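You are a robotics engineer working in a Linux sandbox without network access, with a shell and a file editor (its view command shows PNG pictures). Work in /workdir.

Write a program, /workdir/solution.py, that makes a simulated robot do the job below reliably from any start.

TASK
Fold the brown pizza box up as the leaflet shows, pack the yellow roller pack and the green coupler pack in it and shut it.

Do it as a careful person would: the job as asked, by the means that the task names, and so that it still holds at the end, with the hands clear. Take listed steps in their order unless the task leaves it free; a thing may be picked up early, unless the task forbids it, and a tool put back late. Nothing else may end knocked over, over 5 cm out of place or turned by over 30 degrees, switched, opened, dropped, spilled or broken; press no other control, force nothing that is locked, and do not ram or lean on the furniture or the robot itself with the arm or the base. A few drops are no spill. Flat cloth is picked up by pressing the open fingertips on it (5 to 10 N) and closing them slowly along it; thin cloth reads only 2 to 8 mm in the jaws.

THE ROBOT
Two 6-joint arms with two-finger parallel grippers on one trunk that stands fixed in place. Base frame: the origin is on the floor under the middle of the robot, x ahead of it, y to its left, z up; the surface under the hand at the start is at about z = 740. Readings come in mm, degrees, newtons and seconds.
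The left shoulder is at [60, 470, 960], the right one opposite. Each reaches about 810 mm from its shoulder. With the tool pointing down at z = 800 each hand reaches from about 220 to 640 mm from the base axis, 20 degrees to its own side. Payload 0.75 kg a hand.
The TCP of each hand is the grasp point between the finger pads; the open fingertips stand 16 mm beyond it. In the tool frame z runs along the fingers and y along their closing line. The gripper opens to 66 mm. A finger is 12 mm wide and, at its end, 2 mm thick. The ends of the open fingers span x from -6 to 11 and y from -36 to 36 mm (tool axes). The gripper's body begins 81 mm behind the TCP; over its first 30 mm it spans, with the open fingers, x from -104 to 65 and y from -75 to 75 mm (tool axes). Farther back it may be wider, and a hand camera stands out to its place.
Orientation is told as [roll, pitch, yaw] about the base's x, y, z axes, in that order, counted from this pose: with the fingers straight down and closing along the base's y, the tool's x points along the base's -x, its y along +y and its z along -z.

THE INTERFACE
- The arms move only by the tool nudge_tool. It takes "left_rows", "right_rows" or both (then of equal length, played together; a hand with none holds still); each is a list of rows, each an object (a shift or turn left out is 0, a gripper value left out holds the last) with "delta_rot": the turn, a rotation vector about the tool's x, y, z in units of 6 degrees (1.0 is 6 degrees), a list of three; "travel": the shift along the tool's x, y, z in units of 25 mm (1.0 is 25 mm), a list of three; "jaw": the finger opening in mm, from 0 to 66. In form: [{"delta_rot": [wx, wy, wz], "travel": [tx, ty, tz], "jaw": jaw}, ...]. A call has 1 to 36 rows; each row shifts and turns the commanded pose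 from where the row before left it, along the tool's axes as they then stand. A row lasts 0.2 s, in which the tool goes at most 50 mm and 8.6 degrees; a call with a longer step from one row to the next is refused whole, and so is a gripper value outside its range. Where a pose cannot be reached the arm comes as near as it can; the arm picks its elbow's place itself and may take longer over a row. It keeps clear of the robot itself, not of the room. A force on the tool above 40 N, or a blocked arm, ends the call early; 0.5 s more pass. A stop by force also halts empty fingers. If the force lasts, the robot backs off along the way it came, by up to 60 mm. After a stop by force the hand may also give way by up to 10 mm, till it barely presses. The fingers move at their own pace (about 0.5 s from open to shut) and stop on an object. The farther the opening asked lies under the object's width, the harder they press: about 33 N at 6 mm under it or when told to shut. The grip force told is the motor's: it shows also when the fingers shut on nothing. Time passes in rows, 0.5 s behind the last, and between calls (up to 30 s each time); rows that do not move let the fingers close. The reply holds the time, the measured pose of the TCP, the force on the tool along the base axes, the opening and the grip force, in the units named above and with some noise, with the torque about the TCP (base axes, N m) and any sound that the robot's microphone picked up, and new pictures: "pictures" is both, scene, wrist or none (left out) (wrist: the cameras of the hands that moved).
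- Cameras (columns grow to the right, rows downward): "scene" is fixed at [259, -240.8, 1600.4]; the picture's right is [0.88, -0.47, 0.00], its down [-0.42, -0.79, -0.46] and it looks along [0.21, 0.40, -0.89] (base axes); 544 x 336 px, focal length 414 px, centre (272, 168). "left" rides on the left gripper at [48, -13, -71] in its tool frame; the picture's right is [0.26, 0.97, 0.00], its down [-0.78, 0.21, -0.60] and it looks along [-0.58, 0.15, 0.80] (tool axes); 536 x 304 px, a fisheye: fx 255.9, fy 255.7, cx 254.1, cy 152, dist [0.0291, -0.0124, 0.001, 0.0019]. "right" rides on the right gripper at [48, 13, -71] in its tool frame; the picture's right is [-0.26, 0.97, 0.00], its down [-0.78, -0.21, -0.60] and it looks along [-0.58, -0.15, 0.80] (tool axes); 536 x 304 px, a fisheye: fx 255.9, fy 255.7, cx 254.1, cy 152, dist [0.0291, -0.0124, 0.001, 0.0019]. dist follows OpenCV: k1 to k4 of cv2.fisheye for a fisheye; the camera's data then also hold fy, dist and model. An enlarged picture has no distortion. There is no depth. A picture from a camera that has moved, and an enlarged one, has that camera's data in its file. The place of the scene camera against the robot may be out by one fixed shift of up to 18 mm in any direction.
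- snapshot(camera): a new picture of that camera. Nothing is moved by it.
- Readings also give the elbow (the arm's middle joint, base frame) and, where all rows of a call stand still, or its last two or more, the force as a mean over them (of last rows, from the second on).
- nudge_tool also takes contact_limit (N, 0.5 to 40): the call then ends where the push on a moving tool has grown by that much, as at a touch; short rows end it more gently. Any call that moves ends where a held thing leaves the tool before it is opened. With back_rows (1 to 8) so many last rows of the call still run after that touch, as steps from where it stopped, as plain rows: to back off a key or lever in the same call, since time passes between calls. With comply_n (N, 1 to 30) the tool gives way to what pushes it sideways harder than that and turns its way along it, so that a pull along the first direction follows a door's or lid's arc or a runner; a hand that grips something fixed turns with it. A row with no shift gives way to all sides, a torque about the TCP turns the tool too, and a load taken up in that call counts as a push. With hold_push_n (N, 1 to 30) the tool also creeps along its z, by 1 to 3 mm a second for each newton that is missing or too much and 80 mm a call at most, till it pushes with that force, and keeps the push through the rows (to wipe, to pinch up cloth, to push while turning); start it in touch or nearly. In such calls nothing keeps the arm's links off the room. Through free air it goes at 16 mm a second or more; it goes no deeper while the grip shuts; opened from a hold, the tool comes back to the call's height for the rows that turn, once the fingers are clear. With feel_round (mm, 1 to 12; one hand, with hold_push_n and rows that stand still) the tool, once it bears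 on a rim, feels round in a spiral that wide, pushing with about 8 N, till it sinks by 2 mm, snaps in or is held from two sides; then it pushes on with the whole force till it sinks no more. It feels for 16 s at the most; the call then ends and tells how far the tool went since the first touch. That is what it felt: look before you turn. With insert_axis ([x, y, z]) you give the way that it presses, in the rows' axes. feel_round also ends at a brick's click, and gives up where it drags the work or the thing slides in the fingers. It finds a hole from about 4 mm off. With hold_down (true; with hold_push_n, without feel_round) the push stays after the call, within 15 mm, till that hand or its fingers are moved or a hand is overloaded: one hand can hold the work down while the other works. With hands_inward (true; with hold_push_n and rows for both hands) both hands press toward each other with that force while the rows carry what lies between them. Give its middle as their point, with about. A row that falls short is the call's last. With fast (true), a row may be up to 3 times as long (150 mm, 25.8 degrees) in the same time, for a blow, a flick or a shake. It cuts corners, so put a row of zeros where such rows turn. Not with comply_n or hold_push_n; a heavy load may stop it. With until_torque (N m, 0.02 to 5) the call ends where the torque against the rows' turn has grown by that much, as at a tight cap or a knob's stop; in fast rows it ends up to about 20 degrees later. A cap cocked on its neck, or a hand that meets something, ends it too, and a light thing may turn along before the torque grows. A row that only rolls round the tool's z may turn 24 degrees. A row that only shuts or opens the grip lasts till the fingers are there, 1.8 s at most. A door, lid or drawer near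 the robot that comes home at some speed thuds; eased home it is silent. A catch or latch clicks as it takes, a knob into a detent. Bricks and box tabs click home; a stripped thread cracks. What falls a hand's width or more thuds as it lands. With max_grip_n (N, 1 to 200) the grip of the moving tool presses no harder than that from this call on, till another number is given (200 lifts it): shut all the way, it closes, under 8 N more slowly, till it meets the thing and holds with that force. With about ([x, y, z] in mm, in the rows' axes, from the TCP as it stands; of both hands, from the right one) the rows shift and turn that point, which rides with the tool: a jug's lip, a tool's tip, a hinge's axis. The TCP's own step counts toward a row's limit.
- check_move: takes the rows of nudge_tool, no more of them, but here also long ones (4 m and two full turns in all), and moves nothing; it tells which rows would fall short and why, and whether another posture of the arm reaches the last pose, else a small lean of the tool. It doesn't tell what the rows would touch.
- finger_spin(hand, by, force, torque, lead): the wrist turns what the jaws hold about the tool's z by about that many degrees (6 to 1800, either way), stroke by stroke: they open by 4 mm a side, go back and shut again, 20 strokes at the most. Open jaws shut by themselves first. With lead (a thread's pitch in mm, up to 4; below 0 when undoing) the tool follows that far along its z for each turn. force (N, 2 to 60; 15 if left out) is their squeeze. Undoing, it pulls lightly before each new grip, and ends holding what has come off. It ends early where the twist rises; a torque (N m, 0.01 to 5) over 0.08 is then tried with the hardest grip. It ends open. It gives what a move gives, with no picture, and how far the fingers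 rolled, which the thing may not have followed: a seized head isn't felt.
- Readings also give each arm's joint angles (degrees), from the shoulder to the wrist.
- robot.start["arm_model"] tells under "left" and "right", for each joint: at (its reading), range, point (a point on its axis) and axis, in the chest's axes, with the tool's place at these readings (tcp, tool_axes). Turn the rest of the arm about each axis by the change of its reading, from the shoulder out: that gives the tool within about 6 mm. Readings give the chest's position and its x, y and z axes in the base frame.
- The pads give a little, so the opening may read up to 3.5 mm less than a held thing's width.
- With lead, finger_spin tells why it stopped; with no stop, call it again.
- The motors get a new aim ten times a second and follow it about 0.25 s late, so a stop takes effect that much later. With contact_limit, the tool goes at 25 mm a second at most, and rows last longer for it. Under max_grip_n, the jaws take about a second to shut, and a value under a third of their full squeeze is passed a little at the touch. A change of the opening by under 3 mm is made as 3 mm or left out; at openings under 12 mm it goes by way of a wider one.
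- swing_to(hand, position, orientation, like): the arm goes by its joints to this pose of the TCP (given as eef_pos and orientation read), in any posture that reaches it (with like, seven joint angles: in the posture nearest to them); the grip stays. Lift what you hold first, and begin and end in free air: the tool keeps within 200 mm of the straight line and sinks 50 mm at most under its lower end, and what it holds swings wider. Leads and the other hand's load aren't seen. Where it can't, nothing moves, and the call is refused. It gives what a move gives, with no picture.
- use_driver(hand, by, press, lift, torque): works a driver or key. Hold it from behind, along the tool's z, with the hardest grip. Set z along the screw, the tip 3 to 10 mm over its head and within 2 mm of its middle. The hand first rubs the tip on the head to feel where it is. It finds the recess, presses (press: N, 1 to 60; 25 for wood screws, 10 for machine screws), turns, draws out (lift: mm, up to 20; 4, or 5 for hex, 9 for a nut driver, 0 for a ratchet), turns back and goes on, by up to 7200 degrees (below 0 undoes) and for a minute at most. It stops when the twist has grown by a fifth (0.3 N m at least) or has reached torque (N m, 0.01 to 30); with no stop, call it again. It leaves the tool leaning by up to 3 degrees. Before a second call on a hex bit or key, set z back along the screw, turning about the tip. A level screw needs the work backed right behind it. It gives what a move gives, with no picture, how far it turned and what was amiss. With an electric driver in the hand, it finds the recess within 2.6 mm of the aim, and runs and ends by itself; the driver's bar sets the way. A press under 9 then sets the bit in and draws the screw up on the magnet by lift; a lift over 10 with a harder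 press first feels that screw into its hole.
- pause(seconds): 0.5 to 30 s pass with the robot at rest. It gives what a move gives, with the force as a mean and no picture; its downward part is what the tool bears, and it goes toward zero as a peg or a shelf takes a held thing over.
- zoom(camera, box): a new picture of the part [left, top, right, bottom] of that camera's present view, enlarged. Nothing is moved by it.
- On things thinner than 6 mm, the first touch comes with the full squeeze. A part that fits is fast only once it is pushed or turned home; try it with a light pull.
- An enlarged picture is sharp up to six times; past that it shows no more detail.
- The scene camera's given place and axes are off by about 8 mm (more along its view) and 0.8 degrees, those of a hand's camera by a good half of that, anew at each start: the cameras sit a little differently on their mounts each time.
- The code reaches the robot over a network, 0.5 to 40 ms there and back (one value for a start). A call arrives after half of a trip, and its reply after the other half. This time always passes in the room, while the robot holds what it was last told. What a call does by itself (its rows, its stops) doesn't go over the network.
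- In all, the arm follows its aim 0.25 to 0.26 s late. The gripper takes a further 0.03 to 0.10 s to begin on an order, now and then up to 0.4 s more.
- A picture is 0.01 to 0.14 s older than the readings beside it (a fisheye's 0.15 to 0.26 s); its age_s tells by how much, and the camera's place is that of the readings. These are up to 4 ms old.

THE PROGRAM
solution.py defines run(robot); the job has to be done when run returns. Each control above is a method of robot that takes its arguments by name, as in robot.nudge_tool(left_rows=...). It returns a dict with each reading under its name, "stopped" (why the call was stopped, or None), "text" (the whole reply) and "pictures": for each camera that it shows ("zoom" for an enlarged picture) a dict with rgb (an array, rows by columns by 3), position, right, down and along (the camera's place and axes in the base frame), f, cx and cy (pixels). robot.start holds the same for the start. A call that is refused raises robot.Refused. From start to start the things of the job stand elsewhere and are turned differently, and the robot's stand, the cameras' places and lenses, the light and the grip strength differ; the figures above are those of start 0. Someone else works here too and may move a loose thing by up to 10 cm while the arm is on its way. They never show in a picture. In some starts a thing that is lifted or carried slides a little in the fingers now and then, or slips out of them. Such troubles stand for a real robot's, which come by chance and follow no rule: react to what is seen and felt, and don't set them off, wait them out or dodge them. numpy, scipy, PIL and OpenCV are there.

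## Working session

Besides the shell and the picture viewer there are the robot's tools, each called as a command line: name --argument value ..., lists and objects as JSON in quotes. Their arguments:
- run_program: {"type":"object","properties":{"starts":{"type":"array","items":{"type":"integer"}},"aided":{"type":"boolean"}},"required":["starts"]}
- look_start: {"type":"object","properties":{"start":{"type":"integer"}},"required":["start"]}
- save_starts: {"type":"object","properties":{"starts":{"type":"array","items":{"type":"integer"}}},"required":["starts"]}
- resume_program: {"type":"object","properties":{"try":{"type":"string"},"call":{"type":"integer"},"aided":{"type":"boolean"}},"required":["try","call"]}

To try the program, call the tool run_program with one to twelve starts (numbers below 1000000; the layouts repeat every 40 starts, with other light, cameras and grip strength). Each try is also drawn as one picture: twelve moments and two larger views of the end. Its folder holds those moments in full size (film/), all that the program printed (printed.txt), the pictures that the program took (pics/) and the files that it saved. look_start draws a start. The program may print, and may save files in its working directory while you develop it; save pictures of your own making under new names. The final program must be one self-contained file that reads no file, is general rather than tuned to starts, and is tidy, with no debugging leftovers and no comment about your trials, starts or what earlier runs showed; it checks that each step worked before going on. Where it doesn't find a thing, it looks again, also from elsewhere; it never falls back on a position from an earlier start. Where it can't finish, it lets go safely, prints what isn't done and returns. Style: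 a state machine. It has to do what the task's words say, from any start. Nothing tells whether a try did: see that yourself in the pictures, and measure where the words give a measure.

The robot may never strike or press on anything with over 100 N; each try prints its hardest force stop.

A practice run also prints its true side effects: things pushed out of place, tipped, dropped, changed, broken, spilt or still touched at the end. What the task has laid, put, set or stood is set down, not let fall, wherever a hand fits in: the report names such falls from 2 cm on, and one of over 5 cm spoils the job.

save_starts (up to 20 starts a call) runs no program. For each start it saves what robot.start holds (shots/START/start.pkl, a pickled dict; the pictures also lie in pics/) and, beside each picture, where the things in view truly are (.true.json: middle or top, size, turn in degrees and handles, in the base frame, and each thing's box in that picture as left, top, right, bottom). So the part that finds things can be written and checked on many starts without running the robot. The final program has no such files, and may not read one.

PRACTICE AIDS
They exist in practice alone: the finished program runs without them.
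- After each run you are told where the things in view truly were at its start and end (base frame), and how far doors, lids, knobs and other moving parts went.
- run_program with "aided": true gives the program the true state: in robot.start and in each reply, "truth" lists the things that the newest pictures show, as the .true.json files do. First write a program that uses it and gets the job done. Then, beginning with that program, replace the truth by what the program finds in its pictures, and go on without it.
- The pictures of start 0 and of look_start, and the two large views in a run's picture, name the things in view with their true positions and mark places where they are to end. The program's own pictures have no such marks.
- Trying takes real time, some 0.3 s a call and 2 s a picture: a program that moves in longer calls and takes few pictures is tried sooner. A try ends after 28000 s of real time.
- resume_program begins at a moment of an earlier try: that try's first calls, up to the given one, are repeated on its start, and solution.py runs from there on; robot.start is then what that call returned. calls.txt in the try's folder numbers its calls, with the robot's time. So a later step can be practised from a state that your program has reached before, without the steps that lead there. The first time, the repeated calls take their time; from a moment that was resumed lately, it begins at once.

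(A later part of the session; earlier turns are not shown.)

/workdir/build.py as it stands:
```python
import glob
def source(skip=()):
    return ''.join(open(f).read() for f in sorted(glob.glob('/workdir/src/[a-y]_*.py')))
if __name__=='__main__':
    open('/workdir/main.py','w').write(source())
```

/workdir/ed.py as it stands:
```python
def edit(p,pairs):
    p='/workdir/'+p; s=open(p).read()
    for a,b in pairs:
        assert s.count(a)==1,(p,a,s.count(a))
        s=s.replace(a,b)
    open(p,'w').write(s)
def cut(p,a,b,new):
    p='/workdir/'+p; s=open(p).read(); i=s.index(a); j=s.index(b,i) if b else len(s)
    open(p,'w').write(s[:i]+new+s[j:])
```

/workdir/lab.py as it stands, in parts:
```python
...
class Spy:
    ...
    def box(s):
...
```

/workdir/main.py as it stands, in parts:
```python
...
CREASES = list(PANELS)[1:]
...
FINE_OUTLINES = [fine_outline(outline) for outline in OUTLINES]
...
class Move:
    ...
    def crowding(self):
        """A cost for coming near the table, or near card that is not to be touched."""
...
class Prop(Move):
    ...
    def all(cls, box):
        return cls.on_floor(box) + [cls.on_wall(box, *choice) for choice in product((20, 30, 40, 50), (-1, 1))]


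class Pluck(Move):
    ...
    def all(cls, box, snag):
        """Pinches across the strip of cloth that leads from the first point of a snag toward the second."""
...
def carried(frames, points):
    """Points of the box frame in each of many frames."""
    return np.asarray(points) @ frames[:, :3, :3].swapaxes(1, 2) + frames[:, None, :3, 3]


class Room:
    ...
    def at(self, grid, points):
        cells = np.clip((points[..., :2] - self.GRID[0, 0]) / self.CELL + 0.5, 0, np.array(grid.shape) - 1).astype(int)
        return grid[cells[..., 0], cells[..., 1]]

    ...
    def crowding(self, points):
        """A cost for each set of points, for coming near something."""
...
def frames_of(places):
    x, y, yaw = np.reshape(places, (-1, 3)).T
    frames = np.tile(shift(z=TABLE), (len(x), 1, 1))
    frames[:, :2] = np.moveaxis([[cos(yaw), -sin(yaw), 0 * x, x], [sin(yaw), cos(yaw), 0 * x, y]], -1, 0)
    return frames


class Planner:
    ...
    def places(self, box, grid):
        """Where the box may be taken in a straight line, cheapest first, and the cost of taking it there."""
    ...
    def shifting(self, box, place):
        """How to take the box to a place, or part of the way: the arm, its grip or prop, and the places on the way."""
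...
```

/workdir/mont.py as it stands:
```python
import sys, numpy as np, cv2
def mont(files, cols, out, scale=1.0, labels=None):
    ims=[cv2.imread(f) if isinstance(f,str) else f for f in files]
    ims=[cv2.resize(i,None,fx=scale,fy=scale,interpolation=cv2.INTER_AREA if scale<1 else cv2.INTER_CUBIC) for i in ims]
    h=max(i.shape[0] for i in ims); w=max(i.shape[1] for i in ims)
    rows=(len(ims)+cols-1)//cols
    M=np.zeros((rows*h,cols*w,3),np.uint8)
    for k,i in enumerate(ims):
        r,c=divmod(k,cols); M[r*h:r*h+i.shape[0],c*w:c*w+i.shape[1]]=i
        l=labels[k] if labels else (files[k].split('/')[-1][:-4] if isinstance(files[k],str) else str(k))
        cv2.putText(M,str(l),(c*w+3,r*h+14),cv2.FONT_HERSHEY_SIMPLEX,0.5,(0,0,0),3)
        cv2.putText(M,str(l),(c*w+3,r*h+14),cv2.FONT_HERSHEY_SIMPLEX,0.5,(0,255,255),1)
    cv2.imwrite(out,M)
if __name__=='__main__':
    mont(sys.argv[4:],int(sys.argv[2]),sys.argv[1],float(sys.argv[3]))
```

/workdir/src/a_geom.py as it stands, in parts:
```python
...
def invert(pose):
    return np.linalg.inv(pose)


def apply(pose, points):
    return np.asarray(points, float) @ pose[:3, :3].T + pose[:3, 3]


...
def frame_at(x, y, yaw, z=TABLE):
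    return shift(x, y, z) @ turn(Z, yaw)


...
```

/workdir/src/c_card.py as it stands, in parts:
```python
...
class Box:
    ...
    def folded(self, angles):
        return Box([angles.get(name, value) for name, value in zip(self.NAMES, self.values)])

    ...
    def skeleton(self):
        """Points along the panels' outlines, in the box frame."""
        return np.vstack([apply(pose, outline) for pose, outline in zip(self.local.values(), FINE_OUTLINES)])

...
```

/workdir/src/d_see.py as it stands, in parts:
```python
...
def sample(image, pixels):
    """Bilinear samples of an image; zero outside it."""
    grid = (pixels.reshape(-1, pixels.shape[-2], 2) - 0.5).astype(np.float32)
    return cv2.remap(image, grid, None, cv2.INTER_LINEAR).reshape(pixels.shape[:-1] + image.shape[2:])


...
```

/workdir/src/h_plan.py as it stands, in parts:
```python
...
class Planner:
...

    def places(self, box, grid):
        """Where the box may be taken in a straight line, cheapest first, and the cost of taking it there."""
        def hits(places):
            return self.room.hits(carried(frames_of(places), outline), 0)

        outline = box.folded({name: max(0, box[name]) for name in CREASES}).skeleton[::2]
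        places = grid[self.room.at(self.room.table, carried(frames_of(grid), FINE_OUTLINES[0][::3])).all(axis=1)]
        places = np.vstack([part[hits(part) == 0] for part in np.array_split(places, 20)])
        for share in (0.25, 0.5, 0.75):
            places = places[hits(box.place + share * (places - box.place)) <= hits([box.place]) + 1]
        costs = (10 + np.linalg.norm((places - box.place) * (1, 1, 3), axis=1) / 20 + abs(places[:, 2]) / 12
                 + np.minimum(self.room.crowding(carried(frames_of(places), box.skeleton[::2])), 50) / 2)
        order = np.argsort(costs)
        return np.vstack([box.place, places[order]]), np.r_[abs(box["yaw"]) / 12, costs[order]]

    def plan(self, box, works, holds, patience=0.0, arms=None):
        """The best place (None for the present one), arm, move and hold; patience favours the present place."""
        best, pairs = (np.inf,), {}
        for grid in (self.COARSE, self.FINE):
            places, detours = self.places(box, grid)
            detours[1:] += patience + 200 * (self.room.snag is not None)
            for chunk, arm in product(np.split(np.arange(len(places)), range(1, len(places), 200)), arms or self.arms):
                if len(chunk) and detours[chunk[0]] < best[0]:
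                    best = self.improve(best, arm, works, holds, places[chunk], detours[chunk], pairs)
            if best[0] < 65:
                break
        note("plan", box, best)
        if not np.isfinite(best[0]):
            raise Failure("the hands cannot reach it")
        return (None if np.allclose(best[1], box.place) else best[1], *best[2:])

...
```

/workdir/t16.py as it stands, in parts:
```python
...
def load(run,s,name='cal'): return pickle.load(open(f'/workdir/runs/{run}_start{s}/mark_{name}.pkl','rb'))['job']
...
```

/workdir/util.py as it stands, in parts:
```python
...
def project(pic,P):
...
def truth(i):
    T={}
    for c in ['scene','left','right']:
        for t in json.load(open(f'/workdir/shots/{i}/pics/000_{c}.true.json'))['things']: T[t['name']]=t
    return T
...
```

```bash
cd /workdir && cat > t39.py <<'E'
import sys; from lab import *
run=sys.argv[1]
last=None
for f in sorted(glob.glob(f'runs/{run}/mark_*.pkl'),key=lambda s:int(s.split('_')[-1][:-4])):
    d=pickle.load(gzip.open(f,'rb')); T=d['T']
    k=[k for k in T if 'board' in k]
    s=str([(T[j]['centre'],T[j]['yaw']) for j in k])
    print(d['n'],s if s!=last else '', [T[j]['seen'] for j in k]); last=s
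print(list(T))
E
python3 t39.py 093_start0; grep -E "^==|^plan|^shift|TROUBLE|tight" runs/093_start0/log.txt | cut -c1-190
```

```text
== 0 prepare t 0 0
== 75 raise_wall FW NW t 111 138
plan 30.4 [390. 234.   9.] left Lift FW tip[119 -49   5] z[ -1   0 -10] y[-10   2   1] crowd 0.0 hold  tip[ -40 -108    7] z[ 5  3 -8] y[ 5 -9  0]
shift left Prop  tip[  0 -25   4] z[  0   0 -10] y[  0 -10   0] [465.5 230.8   9.9] -> [390. 234.   9.]
plan 18.1 [385.5 240.8   6. ] left Lift FW tip[119 -49   5] z[ -1   0 -10] y[-10   2   1] crowd 0.0 hold  tip[ -40 -108    7] z[ 5  3 -8] y[ 5 -9  0]
== 136 raise_wall NW t 214 242
plan 74.1 [390.  171.  -31.5] left Lift NW tip[-119   26    5] z[  1   0 -10] y[-10  -2  -1] crowd 0.0 hold  tip[ 40 -55   7] z[ 3  5 -8] y[ 9 -5  0]
shift left Carry FW tip[ 92 -30  30] z[  0   0 -10] y[10  0  0] [375.1 242.5   9.3] -> [390.  171.  -31.5]
plan 51.2 [389.2 171.5 -30.9] left Lift NW tip[-119   26    5] z[  1   0 -10] y[10  2  1] crowd 0.0 hold  tip[ 40 -55   7] z[ 3  5 -8] y[ 9 -5  0]
== 198 fold_ear FFE FBE NFE NBE t 312 388
plan 9.5 [396.6 167.1 -34.2] left Carry FBE tip[119 114  34] z[  0   3 -10] y[10 -2  0] crowd 0.0 hold  tip[-40 -55   7] z[-3  5 -8] y[9 5 0]
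== 230 fold_ear FFE NFE NBE t 372 457
plan 16.3 [395.6 165.1 -33.9] left Carry NBE tip[-115  116   33] z[  0   0 -10] y[-10  -1   0] crowd 0.0 hold  tip[  40 -108    6] z[  2   3 -10] y[ 9 -5  0]
== 258 fold_ear FFE NFE t 428 527
plan 40.6 [378. 216.   0.] left Carry FFE tip[ 116 -107   34] z[  0  -2 -10] y[-10  -3   0] crowd 0.0 hold  tip[   0 -150    7] z[ 5  3 -8] y[ 5 -9  0]
shift left Carry FW tip[ 92 -30  30] z[  0   0 -10] y[10  0  0] [394.8 162.  -34.3] -> [378. 216.   0.]
plan 24.7 [376.9 216.5  -0.1] left Carry FFE tip[ 116 -107   34] z[  0  -2 -10] y[-10  -3   0] crowd 0.0 hold  tip[   0 -150    7] z[ 5  3 -8] y[ 5 -9  0]
== 304 fold_ear NFE t 512 619
plan 54.7 [402. 198.  -9.] left Carry NFE tip[-114 -109   33] z[  0  -3 -10] y[10 -2  0] crowd 0.0 hold  tip[  40 -150    7] z[-3  5 -8] y[9 5 0]
shift left Carry FW tip[ 92 -30  30] z[  0   0 -10] y[10  0  0] [376.7 214.7  -0.4] -> [402. 198.  -9.]
plan 37.0 [400.1 198.   -8.6] left Carry NFE tip[-114 -109   33] z[  0  -3 -10] y[10 -2  0] crowd 0.0 hold  tip[  40 -150    7] z[-3  5 -8] y[9 5 0]
== 351 raise_front t 595 718
plan 51.4 [354. 198.   0.] right Lift front,top,inner tip[ -21 -167    5] z[  0   1 -10] y[-2 10  1] crowd 0.0 hold  tip[-40  85   6] z[ -3  -2 -10] y[-5  9  0]
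shift left Carry FW tip[ 92 -30  30] z[  0   0 -10] y[10  0  0] [398.8 195.8  -8.5] -> [354. 198.   0.]
plan 32.4 [356.4 196.7  -0.3] right Lift front,top,inner tip[ -21 -167    5] z[  0   1 -10] y[-2 10  1] crowd 0.0 hold  tip[-40  85   6] z[ -3  -2 -10] y[-5  9  0]
== 412 raise_front t 689 822
plan 16.1 [354. 144.   0.] right Lift front,top,inner tip[ -15 -148   66] z[ 0  4 -9] y[ 0 -9 -4] crowd 0.0 hold  tip[ 0 85  6] z[ -3   0 -10] y[ 0 10  0]
shift left Carry FW tip[ 92 -30  30] z[  0   0 -10] y[10  0  0] [358.8 197.6   0.9] -> [354. 144.   0.]
plan 3.5 [353.5 144.8  -0. ] right Lift front,top,inner tip[ -15 -148   66] z[ 0  4 -9] y[ 0 -9 -4] crowd 0.0 hold  tip[ 0 85  6] z[ -3   0 -10] y[ 0 10  0]
== 463 curl_front t 767 900
plan 40.8 [354. 108.   0.] right Curl front,top,inner tip[   0 -188   62] z[ 3  3 -9] y[0 9 3] crowd 9.7 hold  tip[-40  85   6] z[ -2  -3 -10] y[-9  5  0]
shift left Carry FW tip[ 92 -30  30] z[  0   0 -10] y[10  0  0] [353.  145.3  -0. ] -> [354. 108.   0.]
plan 27.2 [352.7 106.7  -0.3] right Curl front,top,inner tip[   0 -188   62] z[ 3  3 -9] y[0 9 3] crowd 9.7 hold  tip[-40  85   6] z[ -2  -3 -10] y[-9  5  0]
== 532 seat_tabs t 870 1008
plan 2.0 [351.9 107.6  -0.4] left Prop  tip[  0 -79  58] z[  0   0 -10] y[10  0  0] crowd 0.0 hold None
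== 548 raise_lid t 892 1027
plan 8.9 [350.9 109.   -0.5] left Lift back,lid,flap tip[  6 308   5] z[  0  -1 -10] y[-2 10 -1] crowd 0.0 hold  tip[  0 -74  60] z[ 0  5 -9] y[10  0  0]
== 597 bend_wing FWg NWg t 983 1122
plan 5.9 [351.4 109.7  -0.7] left Carry FWg tip[117 185 133] z[-4 -2 -9] y[-6 -7  5] crowd 0.0 hold  tip[  0 -74  59] z[ 0  3 -9] y[-10   0   0]
== 631 bend_wing NWg t 1042 1193
plan 15.3 [351.5 111.1  -0.9] left Carry NWg tip[-117  191  128] z[ 7  1 -7] y[ 6 -7  5] crowd 0.0 hold  tip[  0 -74  60] z[ 0  5 -9] y[10  0  0]
== 662 press_wing FWg NWg t 1099 1253
plan 2.1 [351.5 112.5  -0.8] left Squeeze NWg tip[-84 169 132] z[  0   3 -10] y[-10   0   0] crowd 0.0 hold  tip[  0 -74  59] z[ 0  3 -9] y[10  0  0]
== 694 press_wing FWg t 1171 1322
plan 4.0 [352.3 114.1  -0.9] left Squeeze FWg tip[ 84 214  23] z[  0   3 -10] y[10  0  0] crowd 0.0 hold  tip[  0 -74  59] z[ 0  3 -9] y[-10   0   0]
== 725 raise_lid t 1217 1371
plan 3.4 [352.5 115.6  -0.7] left Lift back,lid,flap tip[  0 309   8] z[-3 -1 -9] y[ 0 10 -1] crowd 0.0 hold  tip[  0 -74  60] z[ 0  5 -9] y[10  0  0]
== 766 bend_flap t 1296 1452
plan 2.1 [353.4 118.3  -0.9] left Carry flap tip[ 30 213 192] z[ 0 -5 -9] y[ 0  9 -5] crowd 0.0 hold  tip[  0 -74  60] z[ 0  5 -9] y[10  0  0]
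== 796 stow YRP t 1353 1511
plan 64.0 [360.   81.    4.5] right Fetch  tip[-33   8   8] z[ 0  4 -9] y[10  0  0] crowd 17.7 hold None
shift left Carry FW tip[ 92 -30  30] z[  0  -3 -10] y[10  0  0] [353.6 119.4  -1.1] -> [360.   81.    4.5]
plan 45.9 [354.7  81.5   4.5] right Fetch  tip[-33   8   8] z[ 0  4 -9] y[10  0  0] crowd 17.7 hold None
== 842 stow GCP t 1426 1571
plan 70.2 [354.  81.   0.] right Fetch  tip[31  8  8] z[ 0  4 -9] y[10  0  0] crowd 17.7 hold None
shift left Carry FW tip[ 92 -30  30] z[  0  -3 -10] y[10  0  0] [354.8  81.4   4.5] -> [354.  81.   0.]
plan 50.9 [351.8  80.5  -0. ] right Fetch  tip[31  8  8] z[ 0  4 -9] y[10  0  0] crowd 17.7 hold None
== 886 shut_lid t 1493 1628
plan 34.4 [402. 108.   0.] left Shut back,lid,flap tip[  0 264 105] z[ 0 -5 -8] y[ 0  8 -5] crowd 0.0 hold  tip[  0 -75  62] z[ 0  7 -7] y[-10   0   0]
shift left Carry FW tip[ 92 -30  30] z[  0  -3 -10] y[10  0  0] [351.8  80.7  -0. ] -> [402. 108.   0.]
plan 21.6 [402.2 109.2  -0.4] left Shut back,lid,flap tip[  0 264 105] z[ 0 -5 -8] y[ 0  8 -5] crowd 0.0 hold  tip[  0 -75  62] z[ 0  7 -7] y[-10   0   0]Traceback (most recent call last):
  File "/workdir/t39.py", line 9, in <module>
    print(list(T))
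               ^
NameError: name 'T' is not defined
```

View /workdir/runs/093_start0/film.png

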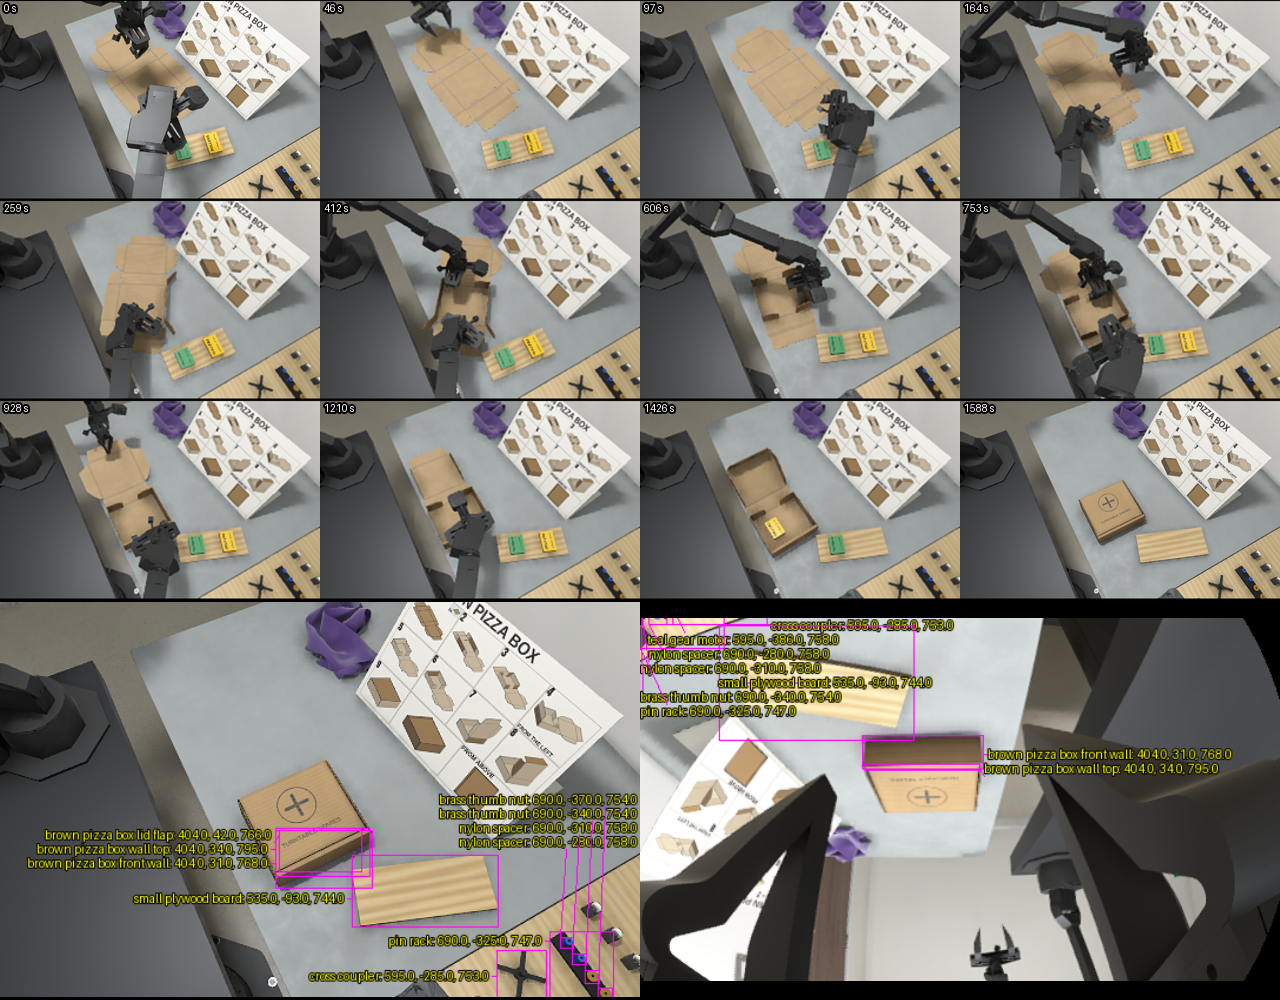

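```bash
cd /workdir && ls runs/093_start0 | tail -n +80 | tr '\n' ' '; ls runs/093_start5 | grep -v look | tr '\n' ' '; du -sh runs; df -h . | tail -1; cat t29.py | head -30; ls runs | tail -30 | tr '\n' ' '
```

```text
look_0871.pkl look_0886.pkl look_0889.pkl look_0903.pkl look_0906.pkl look_0913.pkl look_0958.pkl printed.txt rec.pkl search_0799.pkl search_0845.pkl solution.py calls.txt film.png inspect_0872.pkl inspect_0876.pkl inspect_0889.pkl inspect_0916.pkl inspect_0918.pkl inspect_0931.pkl log.txt printed.txt rec.pkl search_0870.pkl search_0899.pkl solution.py 7.7G	runs
/dev/vda        252G  9.2G   72G  12% /
"""show pack pickles: picture | evidence"""
from lab import *
def load(run,tag,n):
    d=pickle.load(open(glob.glob(f'runs/{run}/{tag}_{n:04d}.pkl')[0],'rb')); d['views']=[fat(v) for v in d['views']]; return d
if __name__=='__main__':
    rows=[]
    for spec in sys.argv[1:]:
        run,tag,n,k,cam=spec.split(':'); d=load(run,tag,int(n)); v=d['views'][int(k)]; v.pick_out(d['name'],d['greys'][cam]); t=d['true']
        tp=Pack(d['name'],(*t['centre'][:2],t['yaw'],t['foot_top_z'][0]))
        im=cv2.resize(overlay(v,[Pack(d['name'],d['est'])]),(400,230)); ev=cv2.resize(cv2.cvtColor(np.uint8(127+127*v.evidence),cv2.COLOR_GRAY2BGR),(400,230))
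        m=v.draw(tp.outlines())>0; print(spec,'grey',d['greys'][cam],'pack rgb',np.median(v.rgb[m],axis=0) if m.any() else None)
        rows.append(np.hstack([im,ev]))
    rows+=[rows[0]*0]*(len(rows)%2)
    cv2.imwrite('view/m.png',np.vstack([np.hstack(rows[i:i+2]) for i in range(0,len(rows),2)]))
088_start23 089_start10 089_start16 089_start23 089_start29 090_start10 090_start16 090_start23 090_start29 091_start1 091_start12 091_start14 091_start22 091_start3 091_start33 091_start7 091_start9 092_start9 093_start0 093_start1 093_start12 093_start18 093_start21 093_start22 093_start26 093_start29 093_start33 093_start35 093_start39 093_start5 
```

```bash
cd /workdir && sed -n 1,40p runs/093_start0/log.txt | cut -c1-200
```

```text
== 0 prepare t 0 0
prepared [465.5 230.8   9.9] err [ 0.9 -1.5 -0.1] 14 [241, 212, 219]
== 75 raise_wall FW NW t 111 138
plan 30.4 [390. 234.   9.] left Lift FW tip[119 -49   5] z[ -1   0 -10] y[-10   2   1] crowd 0.0 hold  tip[ -40 -108    7] z[ 5  3 -8] y[ 5 -9  0]
shift left Prop  tip[  0 -25   4] z[  0   0 -10] y[  0 -10   0] [465.5 230.8   9.9] -> [390. 234.   9.]
  78 look [465.5 230.7   9.9] err [ 0.7 -1.7 -0.4] fit 344 
     83 pressed l e [ 2 -1  0] g 65.6 F 22 0.8 F [ 8.8 -5.7 19.8] K [11.6 -8.2 11. ] sag [-4.8  3.2 11.4]
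     84 shifted l e [-6  8  0] g 65.9 F 13
  91 look [385.5 240.8   6. ] err [ 0.7 -1.2  0. ] fit 705 
plan 18.1 [385.5 240.8   6. ] left Lift FW tip[119 -49   5] z[ -1   0 -10] y[-10   2   1] crowd 0.0 hold  tip[ -40 -108    7] z[ 5  3 -8] y[ 5 -9  0]
  94 look [385.5 240.8   6. ] err [ 0.5 -1.2 -0.3] fit 432 
     99 pressed r e [-1  0  0] g 65.9 F 25 1.1 F [ 4.1  7.5 23. ] K [ 0.4  0.  19.7] sag [ -4.7 -12.7  12. ]
  101 look [384.8 238.    5.6] err [ 0.  -1.4 -0.3] fit 408 
     106 down l e [0 0 0] g 65.9 F 8 1.8 held [-0.4 -0.5 -0. ] -0.2
     108 rock l e [-3 12  1] g 65.9 F 17 held [-3.9  0.3  0.2] -0.5
     110 up l e [-3 15 -1] g 65.9 F 19 held [-4.1  0.6  0.2] -0.6
  136 look [375.1 242.5   9.3] err [ 0.7 -1.2  0.3] fit 694 FW=88±0.2 FFE=-39±0.4 FBE=-36±0.4 | FW=90? FFE=-37? FBE=-37
== 136 raise_wall NW t 214 242
plan 74.1 [390.  171.  -31.5] left Lift NW tip[-119   26    5] z[  1   0 -10] y[-10  -2  -1] crowd 0.0 hold  tip[ 40 -55   7] z[ 3  5 -8] y[ 9 -5  0]
shift left Carry FW tip[ 92 -30  30] z[  0   0 -10] y[10  0  0] [375.1 242.5   9.3] -> [390.  171.  -31.5]
  139 look [375.1 242.6   9.3] err [ 0.5 -1.2 -0.2] fit 406 
     143 gripped l e [-1 -1  0] g 1.9 F 6
     145 shifted l e [1 1 0] g 1.9 F 14
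  153 look [389.2 171.5 -30.9] err [ 0.2 -0.5  0.1] fit 628 
plan 51.2 [389.2 171.5 -30.9] left Lift NW tip[-119   26    5] z[  1   0 -10] y[10  2  1] crowd 0.0 hold  tip[ 40 -55   7] z[ 3  5 -8] y[ 9 -5  0]
  156 look [389.1 171.2 -30.9] err [ 0.1 -1.  -0.2] fit 386 
     161 pressed r e [1 1 1] g 65.3 F 29 -0.4 F [ 7.2 13.3 24.4] K [ -8.9 -22.4  22.7] sag [ -5.4 -12.1  12. ]
  163 look [388.8 169.9 -31.4] err [ 0.4 -1.1 -0.3] fit 386 
     168 down l e [-3  1  0] g 65.9 F 29 0.9 held [ 0.1 -0.5 -0.1] -0.0
     170 rock l e [6 5 0] g 65.9 F 21 held [ 1.8 -0.8 -0.7] -0.1
     172 up l e [ 0  5 -5] g 65.9 F 15 held [ 1.7 -0.7 -0.6] 0.0
  198 look [396.6 167.1 -34.2] err [ 0.6 -0.9 -0.2] fit 580 NW=87±0.2 NFE=-34±0.4 NBE=-30±0.4 | NW=90? NFE=-32? NBE=-32
== 198 fold_ear FFE FBE NFE NBE t 312 388
plan 9.5 [396.6 167.1 -34.2] left Carry FBE tip[119 114  34] z[  0   3 -10] y[10 -2  0] crowd 0.0 hold  tip[-40 -55   7] z[-3  5 -8] y[9 5 0]
  201 look [397.1 166.9 -34.2] err [ 0.7 -1.5 -0. ] fit 330 
     206 pressed r e [ 0 -2  0] g 65.9 F 32 1.0 F [11.2 21.8 21. ] K [11.2 22.2 16.3] sag [ -5.7 -11.   11.9]
  208 look [395.5 164.8 -34. ] err [ 0.3 -1.2 -0.2] fit 341 
     214 gripped l e [ 0 -1  1] g 1.9 F 10 held [ 0.3 -0.6 -0.3] 0.1
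     216 dwelt l e [-3  3  1] g 2.4 F 10 held [ 0.4 -1.5 -0.2] 0.3
  230 look [395.6 165.1 -33.9] err [ 0.6 -0.9  0.1] fit 582 FBE=96±7.9 | FBE=89?
```

```bash
cd /workdir && for r in runs/09*; do echo $r $(ls $r | grep -c mark) $(ls $r | grep -c survey) $(du -sm $r | cut -f1); done; ls -la runs/091_start14 | grep -E "mark|survey" | head -3; cat runs/093_start0/printed.txt | tail -5; python3 -c "
import pickle;d=pickle.load(open('rooms.pkl','rb')) if 0 else None"; head -20 t18.py
```

```text
runs/090_start10 2 2 40
runs/090_start16 5 5 101
runs/090_start23 4 4 82
runs/090_start29 4 4 81
runs/091_start1 15 1 223
runs/091_start12 15 1 219
runs/091_start14 10 1 186
runs/091_start22 17 2 261
runs/091_start3 18 1 263
runs/091_start33 0 1 60
runs/091_start7 20 1 297
runs/091_start9 0 1 73
runs/092_start9 0 0 8
runs/093_start0 0 0 71
runs/093_start1 0 0 59
runs/093_start12 0 0 65
runs/093_start18 0 0 64
runs/093_start21 0 0 62
runs/093_start22 0 0 69
runs/093_start26 0 0 68
runs/093_start29 0 0 80
runs/093_start33 0 0 64
runs/093_start35 0 0 65
runs/093_start39 0 0 64
runs/093_start5 0 0 74
-rw-r--r--   1 agent agent 11813439 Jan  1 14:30 mark_227.pkl
-rw-r--r--   1 agent agent 11813310 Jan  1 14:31 mark_259.pkl
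-rw-r--r--   1 agent agent 11813441 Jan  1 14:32 mark_290.pkl
The box is folded, packed and shut.
"""the whole plan, offline"""
from lab import *
import lab, util
rooms=pickle.load(open('rooms.pkl','rb')); OUT=[]; JAM=int(os.environ.get('JAM',0))
def nt(tag,job,*a):
    if tag=='plan': nt.cost=a[0][0]
M.note=nt
class R:
    Refused=KeyError
    def __init__(s,i): s.start=util.start(i)
class Sim(Job):
    def relocate(s,place):
        arm,move,places=s.planner.shifting(s.box,place); s.box=s.box.placed(*places[-1]+np.random.randn(3)*((4,4,2.5) if isinstance(move,Prop) else (2,2,1)))
        OUT.append(('slide' if isinstance(move,Prop) else '')+str(tuple(places[-1].round().astype(int).tolist())).replace(' ',''))
    def hover(s,arm,move): return True
    def step(s,works,holds,act,creases=()):
        arm,work,hold=s.arrange(works,holds); s.box=work.outcome(s.box) if not isinstance(work,Curl) else Curl.locked(s.box); s.link.clicks+=isinstance(work,Curl); OUT.append(f"{abbr(work.creases[0])}:{arm.name[0]}{nt.cost:.0f}")
        if isinstance(work,Carry) and 'ear' in work.creases[0]: s.box=s.box.folded({work.creases[0]:83})
        if JAM and work.creases==BACK_CHAIN and not hasattr(s,'jam'): s.jam=1; s.box=s.box.folded({'back':5,'lid':20})
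    def stow(s,name):
```

```bash
cd /workdir && cat > t40.py <<'E'
"""top-down mosaics of looks"""
import sys; from lab import *
run=sys.argv[1]; ims=[]
g=np.mgrid[200:700:1.5,-250:450:1.5]; plane=np.dstack([g[0],g[1],np.full(g[0].shape,744.)])[::-1,::-1]
for n in sys.argv[2:]:
    d=pickle.load(open(f'runs/{run}/look_{int(n):04d}.pkl','rb')); im=np.zeros(plane.shape,np.float32)
    for v in d['views'][::-1]:
        v=fat(v); px=v.project(plane); ok=sample(np.ones_like(v.usable),px)>0.99; im[ok]=sample(v.rgb,px)[ok]
    im=np.ascontiguousarray(im[...,::-1].astype(np.uint8)); cv2.putText(im,n,(5,20),0,0.6,(0,0,255),2); ims.append(im)
ims+=[ims[0]*0]*(-len(ims)%3)
cv2.imwrite('view/m.png',np.vstack([np.hstack(ims[i:i+3]) for i in range(0,len(ims),3)]))
E
python3 t40.py 093_start0 136 153 198 258 273 351 370 463 481
```

```text
(no output)
```

View /workdir/view/m.png

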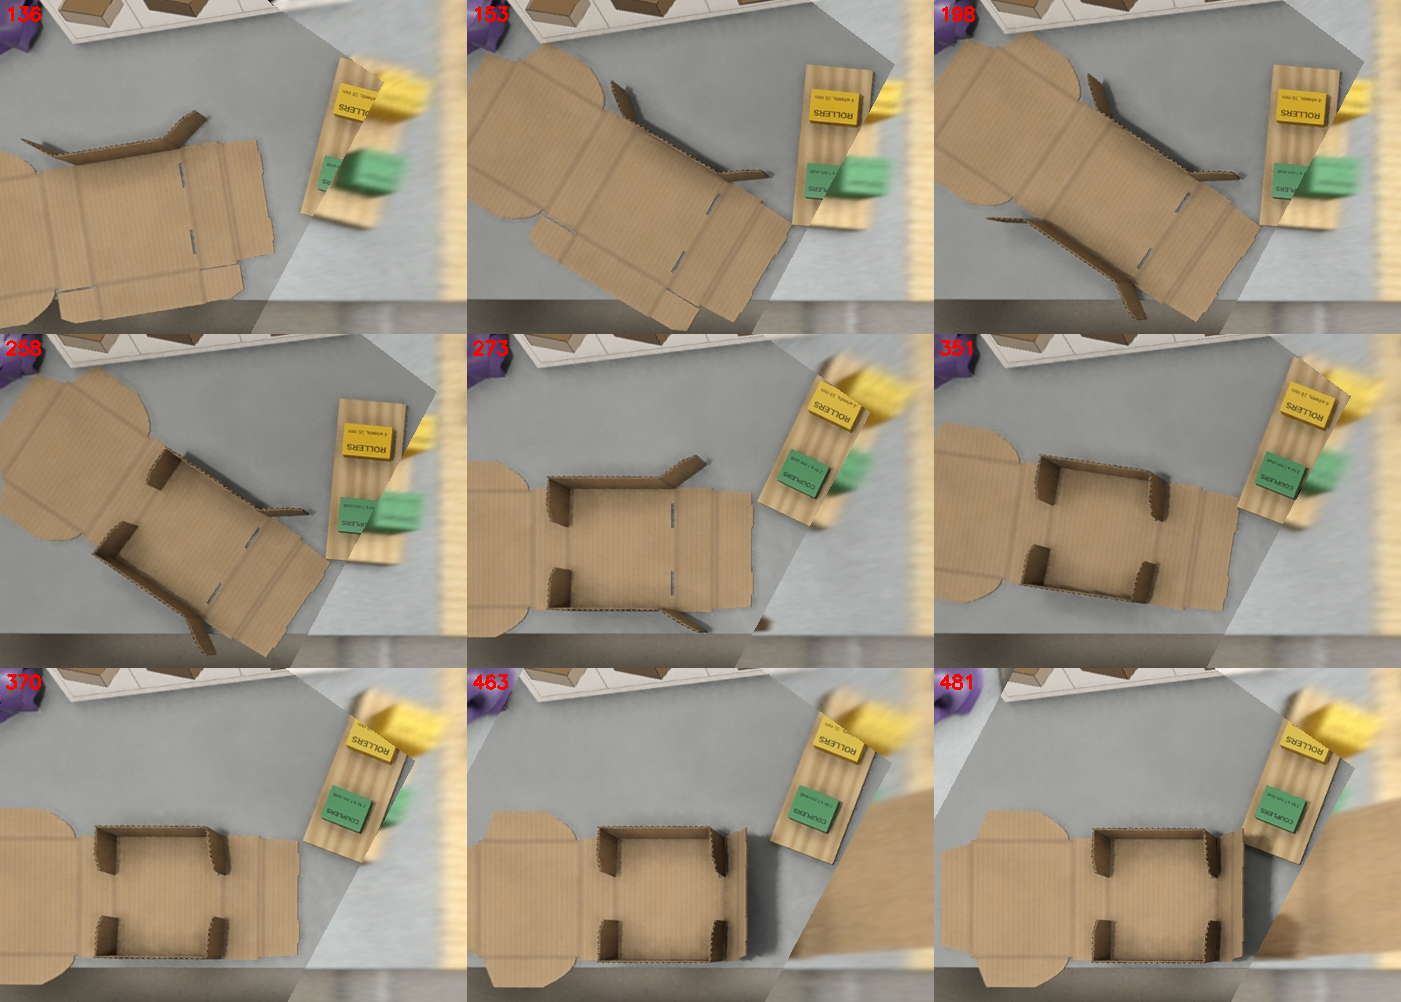

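```bash
cd /workdir && cat src/c_card.py; sed -n 20,60p t18.py
```

```text
# ---------------------------------------------------------------- the blank

CARD = 3.0
SIDE, FRONT, EAR, WING, LID, FLAP = 91.5, 81.6, 78.15, 86.9, 134.7, 288.0     # creases, from the floor's middle
TOP, INNER, INNER_EDGE = 134.6, 141.3, 193.0
WALL, EAR_LENGTH, WING_WIDTH, FLAP_LENGTH = 53.4, 60.3, 45.4, 45.6
CREASE_MOMENT = 220.0       # N mm, about what a long crease takes once it yields
SIDES = (("far", 1), ("near", -1))


def mirrored(half):
    return half + [(-x, y) for x, y in reversed(half)]


def blank():
    """name: (parent, the crease's outward direction, its distance, the outline as it lies flat)."""
    panels = {
        "floor": (None, None, 0, mirrored([(SIDE, -FRONT), (SIDE, FRONT)])),
        "front": ("floor", -Y, FRONT, mirrored([(92.7, -FRONT), (92.7, -TOP)])),
        "top": ("front", -Y, TOP, mirrored([(89.2, -TOP), (88.9, -INNER)])),
        "inner": ("top", -Y, INNER, mirrored([(88.9, -INNER), (86.1, -193), (68, -193), (66, -195.9),
                                              (34.5, -195.9), (32.5, -193)])),
        "back": ("floor", Y, FRONT, mirrored([(92.7, FRONT), (92.7, LID)])),
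        "lid": ("back", Y, LID, mirrored([(87.4, LID), (87.4, FLAP)])),
        "flap": ("lid", Y, FLAP, mirrored([(82.7, FLAP), (70.7, 333.6)])),
    }
    wall = [(SIDE, -EAR), (144.9, -EAR), (144.9, EAR), (SIDE, EAR)]
    ear = [(94.7, EAR), (142.9, EAR), (143, 118.3), (132.9, 138.5), (94.7, 138.5)]
    wing = [(WING, 141.1), (96.3, 143.3), (105.7, 149.6), (114.9, 159.8), (123.7, 173.7), (132.4, 191),
            (132.3, 264.4), (WING, 282.2)]
    for side, s in SIDES:
        panels[side + " wall"] = ("floor", s * X, SIDE, [(s * x, y) for x, y in wall])
        panels[side + " wing"] = ("lid", s * X, WING, [(s * x, y) for x, y in wing])
        for end, e in (("front", -1), ("back", 1)):
            panels[f"{side} {end} ear"] = (side + " wall", e * Y, EAR, [(s * x, e * y) for x, y in ear])
    return panels


PANELS = blank()
CREASES = list(PANELS)[1:]
OUTLINES = [np.array(panel[3], np.float32) for panel in PANELS.values()]


def rim_samples():
    """Points along the panels' outlines: the panel's number, the point and the outward direction."""
    owners, points, outward = [], [], []
    for number, outline in enumerate(OUTLINES):
        sense = np.sign(cv2.contourArea(outline, oriented=True))
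        for a, b in zip(outline, np.roll(outline, -1, axis=0)):
            length = np.linalg.norm(b - a)
            count = int((length - 2) / 6)
            for k in range(count):
                owners.append(number)
                points.append([*(a + unit(b - a) * (2 + (k + 0.5) / count * (length - 4))), 0])
                outward.append(sense * np.cross([*unit(b - a), 0], Z))
    return np.array(owners), np.array(points), np.array(outward)


def fine_outline(outline):
    """An outline with corners every 20 mm, so that it stays true in a fisheye."""
    pairs = zip(outline, np.roll(outline, -1, axis=0))
    points = np.vstack([np.linspace(a, b, int(np.linalg.norm(b - a) / 20) + 1, endpoint=False) for a, b in pairs])
    return np.c_[points, np.zeros(len(points))]


def panel_mask(outline):
    """A panel drawn at two pixels a millimetre, with the origin at pixel (400, 400)."""
    return cv2.fillPoly(np.zeros((1100, 800), np.uint8), [np.round(outline * 2 + 400).astype(np.int32)], 1) > 0


def face_samples(number):
    """Points all over a panel, its rim included."""
    grid = np.mgrid[-144:145:9, -198:340:9, 0:1].reshape(3, -1).T
    inside = PANEL_MASKS[number][grid[:, 1] * 2 + 400, grid[:, 0] * 2 + 400]
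    return np.vstack([grid[inside], RIM_POINT[RIM_OWNER == number], FINE_OUTLINES[number]])


RIM_OWNER, RIM_POINT, RIM_OUTWARD = rim_samples()
FINE_OUTLINES = [fine_outline(outline) for outline in OUTLINES]
PANEL_MASKS = [panel_mask(outline) for outline in OUTLINES]
FACES = {name: face_samples(number) for number, name in enumerate(PANELS)}
FACE_OWNER = np.repeat(list(FACES), [len(face) for face in FACES.values()])


class Box:
    """Where the blank lies and how far each crease is folded."""

    NAMES = ["x", "y", "yaw"] + CREASES

    def __init__(self, values=None):
        self.values = np.zeros(len(self.NAMES)) if values is None else np.array(values, float)
        self.place = self.values[:3]

    def __getitem__(self, name):
        return self.values[self.NAMES.index(name)]

    def placed(self, x, y, yaw):
        return Box([x, y, yaw, *self.values[3:]])

    def folded(self, angles):
        return Box([angles.get(name, value) for name, value in zip(self.NAMES, self.values)])

    def frame(self):
        return frame_at(*self.place)

    def slope(self):
        """How far the lid is turned from lying open."""
        return self["back"] + self["lid"]

    def distance(self, other):
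        """How far the floor's corners are from those of another box, at the most."""
        corners = FINE_OUTLINES[0]
        return np.linalg.norm(apply(self.frame(), corners) - apply(other.frame(), corners), axis=1).max()

    @cached_property
    def local(self):
        """For each panel, the pose in the box frame that takes its flat outline to the middle of its thickness."""
        poses = {"floor": shift(z=CARD / 2)}
        for name, angle in zip(CREASES, self.values[3:]):
            parent, outward, distance, _ = PANELS[name]
            fold = turn((outward[1], -outward[0], 0), angle)
            fold[:3, 3] = distance * (outward - fold[:3, :3] @ outward)
            poses[name] = poses[parent] @ fold
        return poses

    @cached_property
    def cloud(self):
        """Points all over the card, in the box frame."""
        return np.vstack([apply(self.local[name], face) for name, face in FACES.items()])

    @cached_property
    def skeleton(self):
        """Points along the panels' outlines, in the box frame."""
        return np.vstack([apply(pose, outline) for pose, outline in zip(self.local.values(), FINE_OUTLINES)])

    def panels(self):
        return self.frame() @ np.array(list(self.local.values()))

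    def outlines(self):
        return [apply(pose, outline) for pose, outline in zip(self.panels(), FINE_OUTLINES)]

    def rim(self, eye):
        """The rim samples on the faces that are turned toward an eye, and their outward directions."""
        poses = self.panels()
        facing = np.sign(np.einsum("ij,ij->i", eye - poses[:, :3, 3], poses[:, :3, 2]))
        local = RIM_POINT + np.outer(facing[RIM_OWNER], Z * CARD / 2)
        turns = poses[RIM_OWNER, :3, :3]
        return (np.einsum("nij,nj->ni", turns, local) + poses[RIM_OWNER, :3, 3],
                np.einsum("nij,nj->ni", turns, RIM_OUTWARD))

    def first_hit(self, eye, points):
        """How far behind each point the ray from an eye first meets another panel than the point's own."""
        length = np.linalg.norm(points - eye, axis=1)
        nearest = np.full(len(points), np.inf)
        for number, (pose, mask) in enumerate(zip(self.panels(), PANEL_MASKS)):
            start = apply(invert(pose), eye)
            rays = (points - eye) @ pose[:3, :3]
            share = (np.sign(start[2]) * CARD / 2 - start[2]) / (rays[:, 2] + 1e-9)
            cell = np.clip((start[:2] + share[:, None] * rays[:, :2]) * 2 + 400.5, 0, [799, 1099]).astype(int)
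            hit = mask[cell[:, 1], cell[:, 0]] & (share > 0) & (RIM_OWNER != number)
            nearest[hit] = np.minimum(nearest[hit], (share[hit] - 1) * length[hit])
        return nearest


# ---------------------------------------------------------------- the packs

class Pack:
    """A pack's place (x, y, yaw and the height of its underside); its frame has x along its length."""

    SIZES = {"yellow roller pack": (70.0, 46.0, 17.0), "green coupler pack": (62.0, 50.0, 16.0)}
    BERTHS = {"yellow roller pack": (-33.0, 8.0), "green coupler pack": (31.0, 8.0)}      # in the box frame

    def __init__(self, name, place):
        self.name, self.place = name, np.array(place, float)
        self.length, self.width, self.height = self.SIZES[name]

    def frame(self):
        return frame_at(*self.place)

    def corners(self):
        return apply(self.frame(), block((-0.5, 0.5), (-0.5, 0.5), (0, 1)) * self.SIZES[self.name])

    def outlines(self):
        return [self.corners()[face] for face in ([1, 3, 7, 5], [0, 1, 3, 2], [4, 5, 7, 6], [0, 1, 5, 4], [2, 3, 7, 6])]

    def lies_in(self, box):
        """Whether the pack is on the box's floor, clear of where the lid's wings and flap come down."""
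        x, y, z = apply(invert(box.frame()), self.corners()).T
        return abs(x).max() < 78 and y.min() > -60 and y.max() < 80 and z.max() < 44
    def stow(s,name):
        t=s.T[name]; pack=Pack(name,(*t['centre'][:2],(t['yaw']+90)%180-90,749)); arm,puts=s.planner.fetching(s.box,pack); s.arrange(puts,[],[arm]); s.packed.append(name); OUT.append(f"{name[0]}:{arm.name[0]}{nt.cost:.0f}")
    def recover(s): raise Stop
def sim(i):
    job=Sim(R(i)); job.T=util.truth(i); room=Room.__new__(Room); place,room.table,h=rooms[i]; room.heights=dict(h); room.snag=None; cloth=np.float32(h[0]==60)*60; room.heights[0]=np.maximum(h[0]-cloth,-room.grown(-room.grown(cloth,10),25)); job.box=Box().placed(*place); job.planner=Planner(job.arms,room); OUT.clear(); t=time.time(); np.random.seed(i)
    import io,contextlib
    with contextlib.redirect_stdout(io.StringIO()) as f:
        try: job.run()
        except Stop: pass
    print(i,place.astype(int),' '.join(OUT),'' if 'packed and shut' in f.getvalue() else 'XXX '+f.getvalue().strip(),round(time.time()-t),flush=True); return job
if __name__=='__main__':
    for i in map(int,sys.argv[1:]): sim(i)
```

```bash
cd /workdir && cp -r src src_ctx14 && cat ed.py && python3 - <<'E'
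from ed import edit
edit('t18.py',[("arm,move,places=s.planner.shifting(s.box,place); s.box=",
"""arm,move,places=s.planner.shifting(s.box,place); t=[v for k,v in s.T.items() if 'board' in k][0]
        low=s.box.folded({n:max(0,s.box[n]) for n in CREASES}).cloud; low=low[low[:,2]<11]
        P=carried(frames_of(np.linspace(places[0],places[-1],40)),low); q=abs(apply(invert(frame_at(*t['centre'][:2],t['yaw'])),P)[...,:2])-np.array(t['size'][:2])/2
        d=(np.linalg.norm(np.maximum(q,0),axis=-1)+np.minimum(q.max(-1),0)).min()
        if d<6: OUT.append(f'**{d:.0f}**')
        s.box=""")])
E
python3 -c "
import util
print([v for k,v in util.truth(0).items() if 'board' in k])"; (python3 t18.py 0 5 14 > o1.txt &  python3 t18.py 29 33 7 > o2.txt; wait); cat o1.txt o2.txt
```

```text
def edit(p,pairs):
    p='/workdir/'+p; s=open(p).read()
    for a,b in pairs:
        assert s.count(a)==1,(p,a,s.count(a))
        s=s.replace(a,b)
    open(p,'w').write(s)
def cut(p,a,b,new):
    p='/workdir/'+p; s=open(p).read(); i=s.index(a); j=s.index(b,i) if b else len(s)
    open(p,'w').write(s[:i]+new+s[j:])
[{'name': 'small plywood board', 'centre': [484.0, -78.0, 744.0], 'size': [100.0, 240.0, 9.0], 'yaw': 76.0, 'tilt': 0, 'foot_top_z': [740.0, 749.0], 'box': [214, 48, 299, 196]}]
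0 [465 232  10] slide(390,234,9) FW:l18 **2** (432,198,-22) NW:l45 FBE:l15 NBE:l16 NFE:l36 **5** (402,234,-9) FFE:l25 **-13** (378,162,-36) **1** (378,162,-36) front:r53 (354,108,0) front:r40 back:l8 NWg:l2 FWg:l23 NWg:l3 FWg:l3 back:l3 flap:l2 y:r49 **0** (354,81,0) g:r48 **-2** (390,108,0) back:l23  42
5 [459 211  -2] slide(390,180,9) FW:l13 (390,162,27) NW:r39 FBE:l16 (378,162,0) NBE:l13 NFE:l28 (378,216,0) FFE:l24 (354,180,0) front:r12 (354,54,0) front:r10 back:l11 NWg:l2 (366,90,27) FWg:l10 (354,54,0) NWg:l2 FWg:l2 back:l4 flap:l2 y:r16 g:r29 (390,72,0) back:l22  43
14 [393 133  35] FW:l19 NW:r28 FBE:l8 **4** (366,108,27) NFE:r2 **3** (390,144,0) NBE:l13 (330,90,-27) FFE:r14 (318,108,-9) front:r3 (318,72,0) front:r10 (402,72,0) back:l4 NWg:l2 (366,54,36) FWg:l5 (354,54,0) NWg:l3 FWg:l2 back:l3 flap:l2 y:r19 (318,0,9) g:r13 (390,54,0) back:l22  57
29 [358 205 -13] FW:l16 (378,126,36) NW:r33 FBE:l8 NFE:r12 (366,162,0) NBE:l25 (366,216,0) FFE:l24 (330,144,0) front:r2 (330,72,0) front:r10 (354,54,0) back:l10 NWg:l2 (354,54,36) FWg:l5 (354,54,0) NWg:l3 FWg:l2 back:l3 flap:l2 (318,36,0) y:r13 g:r20 (390,36,0) back:l22  38
33 [460 126   3] slide(390,144,9) FW:l13 (390,108,36) NW:r17 NFE:r5 (390,108,0) FBE:l2 NBE:l14 (390,216,0) FFE:l24 (390,126,-9) front:r3 (354,54,0) front:r10 back:l10 NWg:l2 (378,36,36) FWg:l5 (390,0,0) NWg:l1 FWg:l0 back:l10 flap:l8 y:r23 g:r31 (390,0,0) back:l22  45
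7 [351  43   4] slide(318,72,0) FW:l13 (402,144,9) NW:r38 (354,126,0) FBE:l2 (330,18,0) FFE:r2 (354,0,18) NFE:r5 (378,144,0) NBE:l13 front:r8 (330,72,0) front:r10 (354,72,0) back:l11 NWg:l2 (354,54,36) FWg:l5 (378,18,0) NWg:l0 FWg:l2 back:l4 flap:l3 y:r19 g:r24 back:l23  78
```

```bash
cd /workdir && python3 - <<'E'
from ed import edit,cut
cut('src/h_plan.py',"    def places(self, box, grid):","    def plan(self",'''    def places(self, box, grid):
        """Where the box may be taken in a straight line, cheapest first, and the cost of taking it there."""
        def hits(places, margin):
            parts = np.array_split(np.reshape(places, (-1, 3)), 20)
            return np.concatenate([self.room.hits(carried(frames_of(part), outline), margin) for part in parts])

        outline = box.folded({name: max(0, box[name]) for name in CREASES}).skeleton
        places = grid[self.room.at(self.room.table, carried(frames_of(grid), FINE_OUTLINES[0][::3])).all(axis=1)]
        places, shares = places[hits(places, 0) == 0], np.linspace(0.1, 0.9, 9)
        for share in shares:
            places = places[hits(box.place + share * (places - box.place), 0) <= hits(box.place, 0)]
        grazing = np.mean([hits(box.place + share * (places - box.place), 5) > 0 for share in shares], axis=0)
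        costs = (10 + np.linalg.norm((places - box.place) * (1, 1, 3), axis=1) / 20 + abs(places[:, 2]) / 12 + 20 * grazing
                 + np.minimum(self.room.crowding(carried(frames_of(places), box.skeleton[::2])), 50) / 2)
        order = np.argsort(costs)
        return np.vstack([box.place, places[order]]), np.r_[abs(box["yaw"]) / 12, costs[order]]

''')
E
python3 build.py; (python3 t18.py 0 5 14 > o1.txt &  python3 t18.py 29 33 7 > o2.txt; wait); cat o1.txt o2.txt
```

```text
0 [465 232  10] slide(390,234,9) FW:l18 (420,225,-27) NW:l49 FBE:l24 NBE:l27 FFE:l39 NFE:l41 **5** (354,198,0) front:r31 (354,108,0) front:r37 back:l10 NWg:l2 FWg:l21 NWg:l3 FWg:l2 back:l3 flap:l2 y:r45 **0** (354,81,0) g:r55 **1** (390,126,0) back:l22  43
5 [459 211  -2] slide(390,180,9) FW:l13 (390,162,27) NW:r39 FBE:l16 (378,162,0) NBE:l13 NFE:l28 (378,216,0) FFE:l24 (354,180,0) front:r12 (354,54,0) front:r10 back:l11 NWg:l2 (366,90,27) FWg:l10 (354,54,0) NWg:l2 FWg:l2 back:l4 flap:l2 y:r16 g:r29 (390,72,0) back:l22  42
14 [393 133  35] FW:l19 NW:r28 FBE:l8 NFE:r25 (390,144,0) NBE:l13 (330,90,-27) FFE:r13 (318,108,-9) front:r15 (318,72,0) front:r10 (402,72,0) back:l3 NWg:l2 (366,54,36) FWg:l7 (354,54,0) NWg:l2 FWg:l2 back:l5 flap:l2 y:r20 (318,0,9) g:r14 (390,54,0) back:l22  52
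29 [358 205 -13] FW:l16 (378,162,27) NW:r46 FBE:l15 (378,108,27) NFE:r2 (366,162,0) NBE:l13 (366,216,0) FFE:l24 (330,144,0) front:r2 (330,72,0) front:r10 (354,54,0) back:l17 NWg:l2 (354,54,36) FWg:l5 (354,54,0) NWg:l4 FWg:l2 back:l3 flap:l2 (318,36,0) y:r13 g:r19 (390,36,0) back:l22  45
33 [460 126   3] slide(390,144,9) FW:l13 (390,108,36) NW:r17 NFE:r5 (390,108,0) FBE:l2 NBE:l14 (390,216,0) FFE:l24 (390,126,-9) front:r3 (354,54,0) front:r10 back:l10 NWg:l2 (378,36,36) FWg:l5 (390,0,0) NWg:l1 FWg:l0 back:l10 flap:l8 y:r23 g:r31 (390,0,0) back:l22  47
7 [351  43   4] slide(318,72,0) FW:l13 (402,144,9) NW:r38 (354,126,0) FBE:l2 (330,18,0) FFE:r2 (354,0,18) NFE:r5 (378,144,0) NBE:l13 front:r8 (330,72,0) front:r10 (354,72,0) back:l11 NWg:l2 (354,54,36) FWg:l5 (378,18,0) NWg:l0 FWg:l2 back:l4 flap:l3 y:r19 g:r24 back:l23  64
```

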